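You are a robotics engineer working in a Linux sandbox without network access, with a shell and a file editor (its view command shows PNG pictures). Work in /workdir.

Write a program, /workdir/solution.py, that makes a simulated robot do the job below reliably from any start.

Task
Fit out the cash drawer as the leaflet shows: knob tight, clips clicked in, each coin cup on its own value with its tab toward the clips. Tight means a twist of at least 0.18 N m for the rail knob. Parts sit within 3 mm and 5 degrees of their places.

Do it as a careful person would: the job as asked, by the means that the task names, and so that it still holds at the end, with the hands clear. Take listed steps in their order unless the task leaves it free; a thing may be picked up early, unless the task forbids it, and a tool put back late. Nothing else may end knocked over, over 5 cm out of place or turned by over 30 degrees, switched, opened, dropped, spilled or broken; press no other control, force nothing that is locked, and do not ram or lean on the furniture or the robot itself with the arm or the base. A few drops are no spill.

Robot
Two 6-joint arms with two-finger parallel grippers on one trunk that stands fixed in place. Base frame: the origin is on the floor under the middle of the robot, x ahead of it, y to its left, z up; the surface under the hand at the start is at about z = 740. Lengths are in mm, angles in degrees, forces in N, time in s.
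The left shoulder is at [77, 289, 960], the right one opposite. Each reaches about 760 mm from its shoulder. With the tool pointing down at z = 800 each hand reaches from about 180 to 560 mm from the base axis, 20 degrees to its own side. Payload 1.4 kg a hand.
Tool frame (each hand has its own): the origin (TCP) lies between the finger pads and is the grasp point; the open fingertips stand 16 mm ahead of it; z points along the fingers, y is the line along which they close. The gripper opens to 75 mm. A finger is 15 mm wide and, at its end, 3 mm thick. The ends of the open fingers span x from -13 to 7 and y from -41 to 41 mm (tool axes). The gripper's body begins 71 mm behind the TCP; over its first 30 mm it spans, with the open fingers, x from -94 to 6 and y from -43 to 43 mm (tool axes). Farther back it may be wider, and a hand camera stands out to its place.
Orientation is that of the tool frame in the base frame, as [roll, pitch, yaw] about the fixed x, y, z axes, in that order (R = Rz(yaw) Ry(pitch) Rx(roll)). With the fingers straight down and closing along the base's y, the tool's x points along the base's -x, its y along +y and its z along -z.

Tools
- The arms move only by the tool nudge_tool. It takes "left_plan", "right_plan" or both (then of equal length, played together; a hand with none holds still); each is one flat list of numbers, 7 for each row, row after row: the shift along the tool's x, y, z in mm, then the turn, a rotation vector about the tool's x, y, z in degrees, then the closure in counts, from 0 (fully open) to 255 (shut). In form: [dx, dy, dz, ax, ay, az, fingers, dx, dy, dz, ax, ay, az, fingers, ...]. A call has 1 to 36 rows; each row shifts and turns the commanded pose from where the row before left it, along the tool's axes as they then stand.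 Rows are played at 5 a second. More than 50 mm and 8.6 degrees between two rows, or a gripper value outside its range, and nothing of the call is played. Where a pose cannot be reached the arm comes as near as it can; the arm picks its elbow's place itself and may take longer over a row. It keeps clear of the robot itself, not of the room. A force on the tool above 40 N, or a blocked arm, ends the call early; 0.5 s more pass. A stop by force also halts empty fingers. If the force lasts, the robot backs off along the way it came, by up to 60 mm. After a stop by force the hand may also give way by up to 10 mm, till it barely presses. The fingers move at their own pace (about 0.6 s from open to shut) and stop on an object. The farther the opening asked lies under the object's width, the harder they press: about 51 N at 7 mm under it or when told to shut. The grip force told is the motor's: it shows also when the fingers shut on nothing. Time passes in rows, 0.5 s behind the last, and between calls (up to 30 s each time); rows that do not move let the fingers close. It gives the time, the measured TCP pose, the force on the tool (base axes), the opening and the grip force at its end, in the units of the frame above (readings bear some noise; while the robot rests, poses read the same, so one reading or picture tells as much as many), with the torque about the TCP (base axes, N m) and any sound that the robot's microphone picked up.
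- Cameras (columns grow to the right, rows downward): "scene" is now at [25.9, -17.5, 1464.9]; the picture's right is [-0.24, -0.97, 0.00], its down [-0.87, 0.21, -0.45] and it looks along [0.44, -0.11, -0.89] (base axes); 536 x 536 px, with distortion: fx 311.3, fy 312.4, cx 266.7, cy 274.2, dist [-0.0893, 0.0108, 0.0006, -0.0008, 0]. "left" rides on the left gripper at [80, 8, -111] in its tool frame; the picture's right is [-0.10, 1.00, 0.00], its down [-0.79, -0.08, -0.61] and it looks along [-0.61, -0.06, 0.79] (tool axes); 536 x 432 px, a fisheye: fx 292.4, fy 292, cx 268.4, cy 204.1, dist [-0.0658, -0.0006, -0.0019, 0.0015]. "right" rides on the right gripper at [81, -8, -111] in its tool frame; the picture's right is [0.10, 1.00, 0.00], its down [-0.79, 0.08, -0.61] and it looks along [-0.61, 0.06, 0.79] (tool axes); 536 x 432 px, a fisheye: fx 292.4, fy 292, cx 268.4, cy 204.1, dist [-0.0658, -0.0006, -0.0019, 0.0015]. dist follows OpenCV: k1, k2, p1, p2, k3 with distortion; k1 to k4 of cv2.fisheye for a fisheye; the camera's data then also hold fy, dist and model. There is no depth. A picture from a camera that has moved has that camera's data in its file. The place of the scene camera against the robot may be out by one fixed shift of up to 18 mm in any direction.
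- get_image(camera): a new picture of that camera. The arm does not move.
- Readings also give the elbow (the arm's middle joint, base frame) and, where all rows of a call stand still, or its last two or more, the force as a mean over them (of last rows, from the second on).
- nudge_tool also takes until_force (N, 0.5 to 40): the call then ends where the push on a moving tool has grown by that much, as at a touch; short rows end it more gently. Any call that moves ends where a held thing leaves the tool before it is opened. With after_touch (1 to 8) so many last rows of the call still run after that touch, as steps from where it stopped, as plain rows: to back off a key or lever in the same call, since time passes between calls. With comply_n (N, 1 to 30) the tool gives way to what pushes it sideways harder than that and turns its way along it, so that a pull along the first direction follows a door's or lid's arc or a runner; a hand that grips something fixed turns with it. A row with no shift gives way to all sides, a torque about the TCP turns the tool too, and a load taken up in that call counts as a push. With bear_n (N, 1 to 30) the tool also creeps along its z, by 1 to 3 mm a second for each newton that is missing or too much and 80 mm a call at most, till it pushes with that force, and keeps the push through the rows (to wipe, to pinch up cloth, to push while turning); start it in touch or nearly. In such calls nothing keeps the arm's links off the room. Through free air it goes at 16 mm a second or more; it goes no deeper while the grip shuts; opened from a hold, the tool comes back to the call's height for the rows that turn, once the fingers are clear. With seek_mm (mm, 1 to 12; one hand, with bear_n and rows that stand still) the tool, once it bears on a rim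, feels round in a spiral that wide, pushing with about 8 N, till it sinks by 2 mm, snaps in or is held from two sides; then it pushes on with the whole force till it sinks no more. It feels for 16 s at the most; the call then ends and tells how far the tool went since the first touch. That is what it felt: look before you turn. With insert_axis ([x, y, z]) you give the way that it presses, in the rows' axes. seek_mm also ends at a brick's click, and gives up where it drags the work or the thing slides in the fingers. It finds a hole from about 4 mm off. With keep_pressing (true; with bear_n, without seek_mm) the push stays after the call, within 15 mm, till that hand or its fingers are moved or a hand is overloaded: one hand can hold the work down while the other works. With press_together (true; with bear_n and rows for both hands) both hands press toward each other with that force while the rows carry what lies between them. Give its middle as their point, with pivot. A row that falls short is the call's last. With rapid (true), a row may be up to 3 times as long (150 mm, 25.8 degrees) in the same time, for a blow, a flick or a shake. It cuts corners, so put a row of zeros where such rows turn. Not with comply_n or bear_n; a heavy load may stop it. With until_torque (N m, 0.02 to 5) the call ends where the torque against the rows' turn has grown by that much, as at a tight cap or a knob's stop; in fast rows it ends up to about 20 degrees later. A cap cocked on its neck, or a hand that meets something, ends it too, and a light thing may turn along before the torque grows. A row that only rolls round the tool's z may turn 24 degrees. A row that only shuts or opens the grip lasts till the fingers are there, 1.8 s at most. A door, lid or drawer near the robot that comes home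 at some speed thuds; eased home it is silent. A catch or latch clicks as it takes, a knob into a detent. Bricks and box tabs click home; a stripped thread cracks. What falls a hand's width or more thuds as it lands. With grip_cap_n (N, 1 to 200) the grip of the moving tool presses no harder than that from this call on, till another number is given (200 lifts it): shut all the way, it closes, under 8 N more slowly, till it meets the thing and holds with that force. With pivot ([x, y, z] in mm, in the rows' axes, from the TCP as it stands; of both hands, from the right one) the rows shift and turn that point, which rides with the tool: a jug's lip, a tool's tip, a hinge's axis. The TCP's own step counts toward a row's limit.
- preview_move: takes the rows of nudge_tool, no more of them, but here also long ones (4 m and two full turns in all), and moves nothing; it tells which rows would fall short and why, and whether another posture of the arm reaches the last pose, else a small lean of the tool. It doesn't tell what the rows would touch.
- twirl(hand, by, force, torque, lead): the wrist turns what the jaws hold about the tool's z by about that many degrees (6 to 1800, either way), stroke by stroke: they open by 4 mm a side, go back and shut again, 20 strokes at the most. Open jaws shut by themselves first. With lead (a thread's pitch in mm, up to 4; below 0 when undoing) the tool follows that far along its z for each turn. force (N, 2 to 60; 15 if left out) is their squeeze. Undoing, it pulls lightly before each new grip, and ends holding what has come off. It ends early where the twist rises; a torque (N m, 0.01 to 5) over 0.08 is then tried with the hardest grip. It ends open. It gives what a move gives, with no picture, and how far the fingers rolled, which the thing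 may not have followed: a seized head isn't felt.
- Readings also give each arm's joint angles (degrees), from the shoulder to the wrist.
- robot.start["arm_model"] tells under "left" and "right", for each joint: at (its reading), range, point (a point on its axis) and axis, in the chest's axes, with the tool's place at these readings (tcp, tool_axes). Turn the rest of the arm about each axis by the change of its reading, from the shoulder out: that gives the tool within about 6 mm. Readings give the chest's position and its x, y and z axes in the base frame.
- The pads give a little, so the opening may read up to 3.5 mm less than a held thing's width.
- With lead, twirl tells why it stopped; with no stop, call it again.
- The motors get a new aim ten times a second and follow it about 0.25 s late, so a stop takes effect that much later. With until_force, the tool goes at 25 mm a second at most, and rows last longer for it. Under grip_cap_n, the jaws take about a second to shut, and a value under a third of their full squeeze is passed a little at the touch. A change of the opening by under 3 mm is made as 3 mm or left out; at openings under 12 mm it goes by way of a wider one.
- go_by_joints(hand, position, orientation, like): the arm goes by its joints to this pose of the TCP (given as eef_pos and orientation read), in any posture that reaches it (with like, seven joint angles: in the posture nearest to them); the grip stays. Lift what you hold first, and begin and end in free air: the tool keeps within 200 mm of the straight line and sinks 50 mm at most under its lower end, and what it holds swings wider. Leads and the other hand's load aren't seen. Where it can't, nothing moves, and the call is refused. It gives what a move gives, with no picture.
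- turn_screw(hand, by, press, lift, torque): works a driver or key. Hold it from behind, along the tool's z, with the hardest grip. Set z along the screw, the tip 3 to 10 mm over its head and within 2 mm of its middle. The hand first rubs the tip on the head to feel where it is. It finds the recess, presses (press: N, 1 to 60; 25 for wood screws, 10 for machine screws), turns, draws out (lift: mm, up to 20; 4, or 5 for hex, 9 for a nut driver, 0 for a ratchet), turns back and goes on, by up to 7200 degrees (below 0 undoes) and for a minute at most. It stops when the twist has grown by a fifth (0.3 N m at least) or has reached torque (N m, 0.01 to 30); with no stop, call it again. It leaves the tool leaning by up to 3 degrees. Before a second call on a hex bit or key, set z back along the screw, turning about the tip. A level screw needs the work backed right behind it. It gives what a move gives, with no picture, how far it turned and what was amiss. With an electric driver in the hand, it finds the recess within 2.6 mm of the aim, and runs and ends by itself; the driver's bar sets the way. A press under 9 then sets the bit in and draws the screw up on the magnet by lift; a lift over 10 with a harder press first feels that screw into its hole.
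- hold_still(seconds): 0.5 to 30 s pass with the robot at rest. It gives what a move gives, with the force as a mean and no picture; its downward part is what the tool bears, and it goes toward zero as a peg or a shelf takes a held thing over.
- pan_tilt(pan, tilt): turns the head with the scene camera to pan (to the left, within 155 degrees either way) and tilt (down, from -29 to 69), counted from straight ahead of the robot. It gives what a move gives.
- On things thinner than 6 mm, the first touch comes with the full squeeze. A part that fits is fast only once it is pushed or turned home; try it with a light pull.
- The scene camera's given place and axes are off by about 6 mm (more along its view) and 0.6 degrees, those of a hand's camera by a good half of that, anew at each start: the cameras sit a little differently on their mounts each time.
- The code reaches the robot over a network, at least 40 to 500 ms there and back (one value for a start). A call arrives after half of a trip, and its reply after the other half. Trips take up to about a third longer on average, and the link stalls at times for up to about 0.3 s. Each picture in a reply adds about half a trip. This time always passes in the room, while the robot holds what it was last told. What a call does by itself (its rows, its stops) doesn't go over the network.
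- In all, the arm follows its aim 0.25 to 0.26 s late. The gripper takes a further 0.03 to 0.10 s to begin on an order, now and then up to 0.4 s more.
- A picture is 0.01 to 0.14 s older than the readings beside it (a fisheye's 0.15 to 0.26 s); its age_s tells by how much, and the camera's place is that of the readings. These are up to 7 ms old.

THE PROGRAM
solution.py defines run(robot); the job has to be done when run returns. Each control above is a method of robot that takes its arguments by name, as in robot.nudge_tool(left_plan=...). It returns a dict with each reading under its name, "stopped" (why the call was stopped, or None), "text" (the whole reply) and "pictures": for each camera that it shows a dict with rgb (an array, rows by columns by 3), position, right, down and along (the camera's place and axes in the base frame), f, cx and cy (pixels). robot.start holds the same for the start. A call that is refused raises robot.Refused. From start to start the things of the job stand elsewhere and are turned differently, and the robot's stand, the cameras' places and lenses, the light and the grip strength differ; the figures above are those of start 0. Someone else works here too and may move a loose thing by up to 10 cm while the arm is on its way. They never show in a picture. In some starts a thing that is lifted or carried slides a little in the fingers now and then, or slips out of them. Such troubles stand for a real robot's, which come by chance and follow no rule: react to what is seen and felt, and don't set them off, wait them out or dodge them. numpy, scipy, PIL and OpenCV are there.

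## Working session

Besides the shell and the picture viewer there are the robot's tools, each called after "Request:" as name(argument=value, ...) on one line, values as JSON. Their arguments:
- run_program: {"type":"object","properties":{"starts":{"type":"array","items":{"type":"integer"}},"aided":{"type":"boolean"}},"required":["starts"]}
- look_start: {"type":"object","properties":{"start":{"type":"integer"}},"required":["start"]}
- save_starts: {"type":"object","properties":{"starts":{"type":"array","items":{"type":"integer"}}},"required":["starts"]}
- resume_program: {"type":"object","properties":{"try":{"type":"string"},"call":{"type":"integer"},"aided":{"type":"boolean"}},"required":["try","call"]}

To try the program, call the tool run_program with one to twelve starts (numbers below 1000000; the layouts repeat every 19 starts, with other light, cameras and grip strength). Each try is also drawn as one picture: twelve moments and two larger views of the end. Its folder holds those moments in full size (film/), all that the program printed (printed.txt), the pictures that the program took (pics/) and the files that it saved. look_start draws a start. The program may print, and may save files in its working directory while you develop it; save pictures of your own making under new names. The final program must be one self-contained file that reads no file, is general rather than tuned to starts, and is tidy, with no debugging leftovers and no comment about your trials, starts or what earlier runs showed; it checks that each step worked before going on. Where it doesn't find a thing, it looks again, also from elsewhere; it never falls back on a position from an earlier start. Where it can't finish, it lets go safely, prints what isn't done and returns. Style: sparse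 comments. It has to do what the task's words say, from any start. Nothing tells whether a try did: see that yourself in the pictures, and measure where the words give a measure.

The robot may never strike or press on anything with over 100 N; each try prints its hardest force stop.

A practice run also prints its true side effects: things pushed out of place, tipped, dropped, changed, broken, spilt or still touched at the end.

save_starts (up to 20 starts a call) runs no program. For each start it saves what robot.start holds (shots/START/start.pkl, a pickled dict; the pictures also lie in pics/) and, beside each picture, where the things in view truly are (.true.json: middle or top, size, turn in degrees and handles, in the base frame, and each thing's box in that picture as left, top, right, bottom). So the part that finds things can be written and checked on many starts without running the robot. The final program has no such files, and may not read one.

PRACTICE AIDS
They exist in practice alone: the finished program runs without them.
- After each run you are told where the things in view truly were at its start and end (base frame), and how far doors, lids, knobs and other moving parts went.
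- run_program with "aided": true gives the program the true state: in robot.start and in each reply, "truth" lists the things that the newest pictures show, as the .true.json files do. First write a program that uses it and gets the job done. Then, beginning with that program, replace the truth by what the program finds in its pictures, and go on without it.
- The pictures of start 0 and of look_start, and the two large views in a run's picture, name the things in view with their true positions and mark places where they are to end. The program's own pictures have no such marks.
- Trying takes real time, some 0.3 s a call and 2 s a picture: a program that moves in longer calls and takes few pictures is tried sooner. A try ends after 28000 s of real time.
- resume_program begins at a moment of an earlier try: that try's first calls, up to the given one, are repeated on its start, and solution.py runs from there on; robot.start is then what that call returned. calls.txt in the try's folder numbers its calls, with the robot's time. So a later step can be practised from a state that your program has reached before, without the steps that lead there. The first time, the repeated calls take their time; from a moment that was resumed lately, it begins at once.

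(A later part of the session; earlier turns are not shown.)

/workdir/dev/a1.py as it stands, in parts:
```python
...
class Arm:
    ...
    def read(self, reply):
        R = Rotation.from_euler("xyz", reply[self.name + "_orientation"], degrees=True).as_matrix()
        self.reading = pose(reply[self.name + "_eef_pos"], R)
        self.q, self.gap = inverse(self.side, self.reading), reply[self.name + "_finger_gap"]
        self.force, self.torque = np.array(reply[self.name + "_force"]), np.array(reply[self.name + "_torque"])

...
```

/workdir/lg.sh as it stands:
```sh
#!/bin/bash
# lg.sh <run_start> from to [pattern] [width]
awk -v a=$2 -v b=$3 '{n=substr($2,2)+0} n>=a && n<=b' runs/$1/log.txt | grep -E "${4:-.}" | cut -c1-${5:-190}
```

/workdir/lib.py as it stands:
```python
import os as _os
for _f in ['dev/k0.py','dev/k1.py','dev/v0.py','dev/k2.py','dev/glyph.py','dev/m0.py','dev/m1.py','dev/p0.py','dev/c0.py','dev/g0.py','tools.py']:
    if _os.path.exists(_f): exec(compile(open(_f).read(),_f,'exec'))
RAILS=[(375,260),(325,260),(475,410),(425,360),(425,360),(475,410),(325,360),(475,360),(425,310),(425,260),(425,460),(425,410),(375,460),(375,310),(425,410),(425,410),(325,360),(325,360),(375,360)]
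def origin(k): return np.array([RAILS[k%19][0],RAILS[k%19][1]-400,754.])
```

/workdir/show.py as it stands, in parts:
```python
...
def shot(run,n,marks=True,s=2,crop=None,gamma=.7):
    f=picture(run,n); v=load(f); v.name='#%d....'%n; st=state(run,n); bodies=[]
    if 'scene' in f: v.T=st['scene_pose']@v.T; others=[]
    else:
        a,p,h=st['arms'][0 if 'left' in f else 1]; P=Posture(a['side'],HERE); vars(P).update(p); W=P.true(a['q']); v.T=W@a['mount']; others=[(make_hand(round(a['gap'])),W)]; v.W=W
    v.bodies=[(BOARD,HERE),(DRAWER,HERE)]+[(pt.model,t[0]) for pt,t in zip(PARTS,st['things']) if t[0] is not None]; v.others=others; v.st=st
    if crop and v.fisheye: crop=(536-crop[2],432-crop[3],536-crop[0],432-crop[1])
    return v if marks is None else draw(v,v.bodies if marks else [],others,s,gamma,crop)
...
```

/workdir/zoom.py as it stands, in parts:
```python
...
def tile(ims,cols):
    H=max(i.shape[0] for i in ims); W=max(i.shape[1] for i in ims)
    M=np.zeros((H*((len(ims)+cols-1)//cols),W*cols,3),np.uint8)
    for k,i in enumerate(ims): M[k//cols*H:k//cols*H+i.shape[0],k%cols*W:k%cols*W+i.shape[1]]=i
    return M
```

```bash
cd /workdir && ./lg.sh 026_start0 335 375 "PLAN| go |held|TROUBLE|closed" 150; echo; ./lg.sh 026_start0 596 640 "PLAN| go |TROUBLE|closed|sits" 150 | tail -14; echo; ./lg.sh 026_start9 486 520 "PLAN| go |held|TROUBLE" 150
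```

```text
630 #339 closed 3.4 3.5
641 #344 held <0.60 sup0.58 n324 col0.79 bl0.30 sh0.94 [-58.1  38.8  61.8] r[ 1.5 -0.9 -0.1]> change [ 0.9  1.1 -0.9] [ 0.4 -1.  -0.1]
642 #345 go 53.0 [-2. -0.  0.] is [-4.8 -0.8 53.5] F [-4.7  6.6 -1.9] M [-0.1 -0.8  0.3] gap 3.0
642 #346 held <0.60 sup0.58 n324 col0.80 bl0.30 sh0.94 [-55.2  36.   58.1] r[ 0.7 -1.  -0.2]> change [ 0.1  0.4 -0.2] [ 0.2 -0.3 -0. ]
644 #347 go 46.0 [-2. -0.  0.] is [-1.9 -0.2 48.5] F [-6.4  7.5 -1.6] M [0.7 0.1 0.2] gap 3.0
645 #348 go 36.0 [-2. -0.  0.] is [-2.5  1.  34.5] F [-2.5  3.  -1.8] M [ 0.4 -0.3  0.1] gap 3.0
646 #349 go 27.0 [-2. -0.  0.] is [-2.3 -0.4 26.5] F [  7.8 -10.8  -0.3] M [0.8 0.1 0. ] gap 3.0
647 #350 go 19.0 [-0. -0.  0.] is [-0.3 -0.8 21.6] F [-2.3  2.   0.7] M [ 0.  -0.1  0. ] gap 3.0
648 #351 go 12.0 [-0. -0.  0.] is [ 0.6 -1.  13.1] F [-0.5 -1.1  1.6] M [ 0.3  0.1 -0.2] gap 3.0
650 #352 go 3.7 [-0. -0.  0.] is [-0.  -0.7  8. ] F [ 3.9 -5.6  9.9] M [-1.9 -0.2 -0.5] gap 3.0
651 #353 go 3.7 [0.  0.9 0. ] is [-0.1  0.7  7.8] F [ 4.6 -5.3  9.9] M [-2.1  0.4 -0.2] gap 3.0
653 #354 go 3.7 [0.8 0.3 0. ] is [0.  0.4 7.8] F [-1.6  1.9  7.6] M [-1.8 -0.5 -0.2] gap 3.0
654 #355 go 3.7 [ 1.5 -0.2  0. ] is [0.5 0.2 7.9] F [ 2.5 -5.9  9.4] M [-1.9 -0.1  0.3] gap 3.0
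656 #356 go 3.7 [-0.2 -0.5  0. ] is [-0.8 -1.   7.7] F [ 3.9 -5.1  9.2] M [-2.4  0.6 -0.1] gap 3.0
657 #357 go 3.7 [-0.6  0.4  0. ] is [-0.6 -0.7  7.7] F [ 4.2 -5.3  9.7] M [-2.4 -0.1 -0.2] gap 3.0
658 #358 go 12.2 [-0.6  0.4  0. ] is [-0.6 -0.8 10.5] F [-4.8  6.6 -1.1] M [-0.4  0.1  0. ] gap 3.0
658 #359 held <0.60 sup0.61 n314 col0.77 bl0.30 sh0.94 [-51.1  35.9  15.3] r[ 0.   0.1 -0.3]> change [-0.   0.1  0. ] [ 0.1  0.  -0. ]
660 #360 go 3.7 [0.3 0.7 0. ] is [0.6 0.1 7.6] F [-2.7  4.4  7.4] M [-1.9 -0.1 -0.2] gap 3.0
662 #361 go 3.7 [-0.5  0.7  0. ] is [-0.6  0.2  7.8] F [ 2.7 -3.3  8.2] M [-1.7 -0.3 -0.2] gap 3.0
663 #362 go 3.7 [ 0.  -0.2  0. ] is [-0.1 -0.6  7.5] F [ 3.6 -5.4 10. ] M [-2.1  0.2 -0.3] gap 3.0
665 #363 go 3.7 [0.1 1.4 0. ] is [0.8 0.3 7.5] F [-2.4  2.6  8.1] M [-2.8 -0.4  0.1] gap 3.0
666 #364 go 3.7 [-0.6  2.1  0. ] is [0.1 0.6 7.5] F [-4.1  7.3  5.3] M [-1.5 -0.3  0.1] gap 3.0
668 #365 go 3.7 [-1.6  0.3  0. ] is [-1.7  0.3  7.6] F [-4.2  5.7  6.4] M [-1.9  0.2 -0.2] gap 3.0
669 #366 go 12.2 [-1.6  0.3  0. ] is [-1.1 -0.8 10.8] F [-5.9  8.  -0.9] M [-0.1 -0.2 -0.3] gap 3.0
669 #367 held <0.61 sup0.62 n314 col0.74 bl0.29 sh0.93 [-52.2  36.2  15.1] r[-0.2  0.4 -0.3]> change [-0.1 -0.1  0.1] [-0.   0.1 -0. ]
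671 #368 go 3.7 [-0.1  0.5  0. ] is [-0.2 -0.6  8. ] F [ 4.4 -4.6  9.3] M [-2.3  0.5 -0.5] gap 3.0
673 #369 go 3.7 [0.3 1.1 0. ] is [0.4 0.7 7.8] F [ 3.9 -6.2 10.2] M [-2.2  0.5 -0.1] gap 3.0
674 #370 go 3.7 [-0.6  0.8  0. ] is [-0.7  0.1  7.8] F [ 3.9 -4.   7.9] M [-1.9  0.4 -0.5] gap 3.0
676 #371 go 3.7 [0.8 0.4 0. ] is [0.8 0.  7.8] F [ 2.3 -3.6  8.3] M [-2.7  0.  -0.7] gap 3.0
677 #372 go 3.7 [ 0.8 -0.5  0. ] is [ 0.3 -0.6  7.6] F [ 3.7 -4.6 10. ] M [-2.9 -0.5 -0.6] gap 3.0
679 #373 go 3.7 [-0.2  1.5  0. ] is [ 0.6 -0.2  7.3] F [ 4.9 -6.8  8.6] M [-2.5  0.  -0.1] gap 3.0
680 #374 go 12.2 [-0.2  1.5  0. ] is [ 0.3  1.  10.6] F [-5.6  8.1 -0.5] M [-0.4 -0.2  0.3] gap 3.0
680 #375 held <0.61 sup0.61 n313 col0.77 bl0.29 sh0.93 [-51.  36.  16.] r[-0.5  0.3 -0.2]> change [-0.  -0.1  0.1] [-0.1  0.1 -0. ]

1003 #622 go 53.0 [-2. -0.  0.] is [-7.5  0.2 50.1] F [ 6.5 -9.3  0.2] M [ 0.1  0.1 -0.2] gap 3.0
1005 #624 go 46.0 [-2. -0.  0.] is [-2.5 -2.  48.3] F [-5.7  8.  -1.6] M [-0.1  0.1  0. ] gap 3.0
1006 #625 go 36.0 [-2. -0.  0.] is [-3.  -0.7 38.2] F [-0.4 -0.6  0.9] M [ 0.1  0.6 -0.2] gap 3.0
1007 #626 go 27.0 [-2. -0.  0.] is [-2.9  0.8 25.7] F [ 2.7 -3.8  0.2] M [-0.1  0.5  0.2] gap 3.0
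1008 #627 go 19.0 [-0. -0.  0.] is [-0.6  0.1 20.3] F [-5.9  6.9 -2.1] M [0.  0.3 0.6] gap 3.0
1009 #628 go 12.0 [-0. -0.  0.] is [ 0.3 -1.  13. ] F [ 2.8 -4.7  0.1] M [ 0.3  0.6 -0.1] gap 3.0
1011 #629 go 3.7 [-0. -0.  0.] is [-0.1 -0.3  5.2] F [ 4.1 -6.6  5.6] M [-1.3  2.5  0.1] gap 3.1
1012 #630 go 3.7 [0.3 0.7 0. ] is [0.6 1.5 5.6] F [ 2.8 -3.9  5.9] M [-0.6  2.   0.3] gap 3.0
1014 #631 go 3.7 [-0.4  0.1  0. ] is [-0.2  0.7  5.6] F [ 4.  -6.3  6.1] M [-0.9  2.1  0.1] gap 3.1
1015 #632 go 3.7 [ 0.6 -0.5  0. ] is [0.2 0.4 5.4] F [-5.3  7.1  3. ] M [-1.   1.2 -0.1] gap 3.0
1016 #633 go -1.5 [ 0.6 -0.5  0. ] is [0.1 0.6 4.2] F [ 3.2 -4.9 10.7] M [-2.3  2.9 -0.1] gap 3.1
1019 #636 sits grey cup <0.52 sup0.52 n306 col0.66 bl0.26 sh1.00 [-53.1  37.5   4.6] r[-0.4  1.3 -0.8]> <0.72 sup0.73 n273 col0.75 bl0.26 sh0.99 [-52.
1019 #636 PLAN white cup <right c1.38 tilt37 tip[23.2  0.  39.6] y[-0.  1. -0.] gap48> -> <right c0.71 tilt38 tip[23.2  0.  39.6] y[0. 1. 0.] gap48> g
1031 #639 TROUBLE white cup it is not in sight

872 #487 PLAN yellow cup <right c0.17 tilt1 tip[21.4 -0.  35. ] y[ 1.  0. -0.] gap20> -> <right c0.35 tilt0 tip[21.4 -0.  35. ] y[1. 0. 0.] gap20> goa
886 #494 held <0.63 sup0.71 n309 col0.62 bl0.26 sh0.93 [-103.5  -38.6   64.5] r[0.7 0.2 0.1]> change [-0.   1.  -0.2] [ 0.2 -0.1 -0.3]
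887 #495 go 53.0 [2. 0. 0.] is [-0.5 -1.8 51.9] F [-4.3 -1.7 -1. ] M [ 0.6 -0.2 -0.6] gap 3.0
887 #496 held <0.64 sup0.71 n310 col0.63 bl0.25 sh0.93 [-104.3  -39.9   56.4] r[0.2 0.5 0.1]> change [-0.1  0.3  0. ] [ 0.1  0.1 -0.1]
889 #497 go 46.0 [2. 0. 0.] is [ 1.7  0.  45.7] F [-3.  -1.8  0.2] M [0.3 0.5 0. ] gap 3.0
890 #498 go 36.0 [2. 0. 0.] is [ 3.1  0.5 37.9] F [ 0.7 -0.6  2.6] M [0.4 0.9 0.4] gap 3.0
890 #499 go 27.0 [0. 0. 0.] is [ 0.5  0.6 26.6] F [-0.8 -0.7  1.7] M [0.1 1.1 0.3] gap 3.0
891 #500 go 19.0 [0. 0. 0.] is [ 0.  -0.8 19.3] F [ 0.4 -0.5  1.7] M [0.3 0.2 0.4] gap 3.0
892 #501 go 12.0 [0. 0. 0.] is [-0.1 -0.1 11.8] F [ 0.3 -0.6  1.8] M [0.5 0.4 0. ] gap 3.0
894 #502 go 3.7 [0. 0. 0.] is [1.  3.  6.8] F [-1.7 -2.6 13.8] M [ 2.6 -0.8  0.1] gap 3.0
895 #503 go 3.7 [-0.6 -1.8  0. ] is [-0.7 -0.2  6.4] F [-0.5 -0.2 13.3] M [-5.   1.7 -0.1] gap 3.0
896 #504 go 3.7 [ 0.1 -1.4  0. ] is [0.1 0.4 6.5] F [ 1.3  0.  11.3] M [-3.6  2.5  0.4] gap 3.0
898 #505 go 3.7 [ 0.4 -2.2  0. ] is [ 0.5 -0.6  6.3] F [ 0.9 -0.1 11.1] M [-4.2  2.5  0.2] gap 3.0
899 #506 go 3.7 [ 0.9 -1.2  0. ] is [ 0.2 -0.3  6.2] F [-2.5  0.2 12.2] M [-3.9  1.4 -0.3] gap 3.0
901 #507 go 3.7 [-0.4 -0.2  0. ] is [-1.   1.2  6.2] F [-2.  -1.7 13.5] M [-5.1  0.9  0.1] gap 3.0
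901 #508 go 12.2 [-0.4 -0.2  0. ] is [-0.6  0.7  9.8] F [ 1.  -1.3 -3.2] M [ 0.4 -0.4  0.2] gap 3.0
901 #509 held <0.61 sup0.67 n313 col0.66 bl0.29 sh0.93 [-104.6  -37.9   14.9] r[-0.   0.9 -0.2]> change [-0.4  0.1  0.3] [-0.   0.5 -0.1]
904 #510 go 3.7 [ 0.5 -1.3  0. ] is [1.2 2.5 7.1] F [-0.9 -1.6 11.8] M [ 1.8 -0.4 -0.7] gap 3.0
905 #511 go 3.7 [-0.2 -2.8  0. ] is [-0.1 -1.1  6.7] F [ 1.3  0.1 11.5] M [-3.9  3.5 -0.1] gap 3.0
906 #512 go 3.7 [-0.2 -1.9  0. ] is [-0.3 -0.   6.3] F [-2.  -0.2 11.7] M [-3.8  3.8  0.7] gap 3.0
908 #513 go 3.7 [ 0.5 -1.7  0. ] is [0.7 1.4 7.5] F [ 0.7 -2.  10.1] M [ 1.6 -0.2 -0.6] gap 3.0
909 #514 go 3.7 [ 0.6 -2.6  0. ] is [1.1 0.9 7.2] F [-0.8 -2.  11.6] M [ 1.9 -0.1 -0.8] gap 3.0
910 #515 go 3.7 [ 0.4 -3.4  0. ] is [ 0.4 -0.5  7.2] F [-0.6 -2.1  9.2] M [ 1.7 -0.1 -0.1] gap 3.0
911 #516 go 12.2 [ 0.4 -3.4  0. ] is [-0.4 -2.  10.6] F [ 0.1 -0.2 -1.6] M [ 0.2 -0.1  0. ] gap 3.0
911 #517 held <0.59 sup0.66 n313 col0.66 bl0.29 sh0.93 [-103.9  -40.3   15.5] r[ 0.2  0.7 -0.4]> change [-0.2  0.1  0.2] [-0.   0.3 -0.1]
913 #518 go 3.7 [-0.1 -3.   0. ] is [-0.5 -2.   6.8] F [ 1.6 -1.3 11.6] M [-4.1  4.   0.2] gap 3.0
915 #519 go 3.7 [ 0.2 -1.8  0. ] is [-0.3 -1.2  6.4] F [-2.  -0.8 11.4] M [-4.7  3.7  0.6] gap 3.0
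916 #520 go 3.7 [ 0.4 -0.9  0. ] is [-0.4  0.5  6.6] F [ 0.9  0.4 11.5] M [-3.7  3.2  0.2] gap 3.0
```

```bash
cd /workdir && cat dev/k2.py; ./lg.sh 026_start0 344 376 "look" 150; python - <<'E'
import sys
sys.argv=['x']; __name__='x'
exec(open('show.py').read())
ims=[shot(r,n,m,2.6,(130,150,420,400),.8) for m in (0,1) for r,n in (('026_start9',509),('026_start0',367))]
cv2.imwrite('v/a.png',tile(ims,2))
E
```

```text
class Posture:
    """Kalman filter for where a hand truly is in the station's frame, given its joint readings.

    State: joint offsets (6), sag of the pitch joints (3), shift and turn of the arm's foot (6),
    of the tool (6), and a rest that holds only near the present pose (6)."""

    SPREAD = np.repeat((0.9, 3.0, 0.3, 11.0, 0.8, 1.2, 0.3, 0.7, 0.15), 3)

    def __init__(self, side, station):
        self.side, self.frame, self.foot = side, inv(station), np.array([60.0, 300.0 * side, 960.0])
        self.state, self.cov, self.last = np.zeros(27), np.diag(self.SPREAD ** 2), None
        self.state[6:9], self.state[13] = (0.3, 0.5, 1.0), -1.0
        self.settle()

    def settle(self):
        self.base, self.tool = self.frame @ twist(self.state[9:15], self.foot), twist(self.state[15:21], np.zeros(3))
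        self.from_base, self.from_tool = inv(self.base), inv(self.tool)
        self.rest_turn = rot(self.state[24:27])

    def bend(self, q, T):
        a, b, c = np.radians((q[..., 0], q[..., 1], q[..., 1] + q[..., 2] - 90))
        weight = T[..., :2, 3] - 110 * T[..., :2, 2] - self.foot[:2]
        lever = weight[..., 0] * np.cos(a) + weight[..., 1] * np.sin(a) - 20
        forearm = lever - UPPER * np.sin(b)
        hand = forearm - FORE * np.cos(c) - FORE_RISE * np.sin(c)
        bend = self.state[:6] + 0 * q
        bend[..., 1:4] += self.state[6:9] * np.stack([lever, forearm, hand], -1) / 300
        return bend

    def true(self, q):
        T = self.base @ forward(self.side, q + self.bend(q, forward(self.side, q))) @ self.tool
        return pose(T[:3, 3] + self.state[21:24], self.rest_turn @ T[:3, :3])

    def joints(self, W):
        """Joint readings at which the hand is truly at W, one pose or an array of them."""
        W = shifted(W, -self.state[21:24])
        W[..., :3, :3] = self.rest_turn.T @ W[..., :3, :3]
        T = self.from_base @ W @ self.from_tool
        q = inverse(self.side, T)
        return q - self.bend(q, T)

    def foresee(self, q):
        """The hand's pose at q, its change with the state, and the root of its covariance."""
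        if self.last is not None:
            keep = math.exp(-np.abs(q - self.last).sum() / 60)
            self.state[21:] *= keep
            self.cov[21:] *= keep
            self.cov[:, 21:] *= keep
            self.cov[21:, 21:] += np.diag(self.SPREAD[21:] ** 2 * (1.05 - keep ** 2))
        self.last, state, H = q, self.state, []
        for step in np.vstack([np.eye(27) * 0.01, np.zeros(27)]):
            self.state = state + step
            self.settle()
            H.append(self.true(q))
        W = H.pop()
        self.H = np.array([np.r_[T[:3, 3] - W[:3, 3], rotvec(T[:3, :3] @ W[:3, :3].T)] for T in H]).T / 0.01
        self.root = np.linalg.cholesky(self.H @ self.cov @ self.H.T)
        return W

    def learn(self, z, information):
        """z: the hand's error in units of the root; information: its inverse covariance, the prior's included."""
        gain = self.cov @ self.H.T @ np.linalg.inv(self.root).T
        self.state = self.state + gain @ z
        self.cov = self.cov - gain @ (np.eye(6) - np.linalg.inv(information)) @ gain.T
        self.settle()

    def doubt(self, shift, turn):
        """Allows for a station that may have slid."""
        self.cov[9:15, 9:15] += np.diag((shift, shift, 0.2, 0.02, 0.02, turn)) ** 2
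641 #344 look left [-36.1  37.5 118.1] fix [ 1.2 -1.2  1.1 -0.1 -0.1 -0. ] sup 0.77 562 True
642 #346 look left [-34.4  36.5 113.6] fix [-0.  -0.2 -0.3 -0.   0.1 -0. ] sup 0.78 571 True
658 #359 look left [-30.1  36.7  70.5] fix [-0.9 -0.6 -0.3 -0.   0.  -0.1] sup 0.79 655 True
669 #367 look left [-30.8  37.1  70.4] fix [-1.  -0.9 -0.3  0.   0.  -0.2] sup 0.78 649 True
680 #375 look left [-29.   37.7  71.1] fix [ 0.5 -0.  -0.2 -0.   0.  -0. ] sup 0.79 652 True
```

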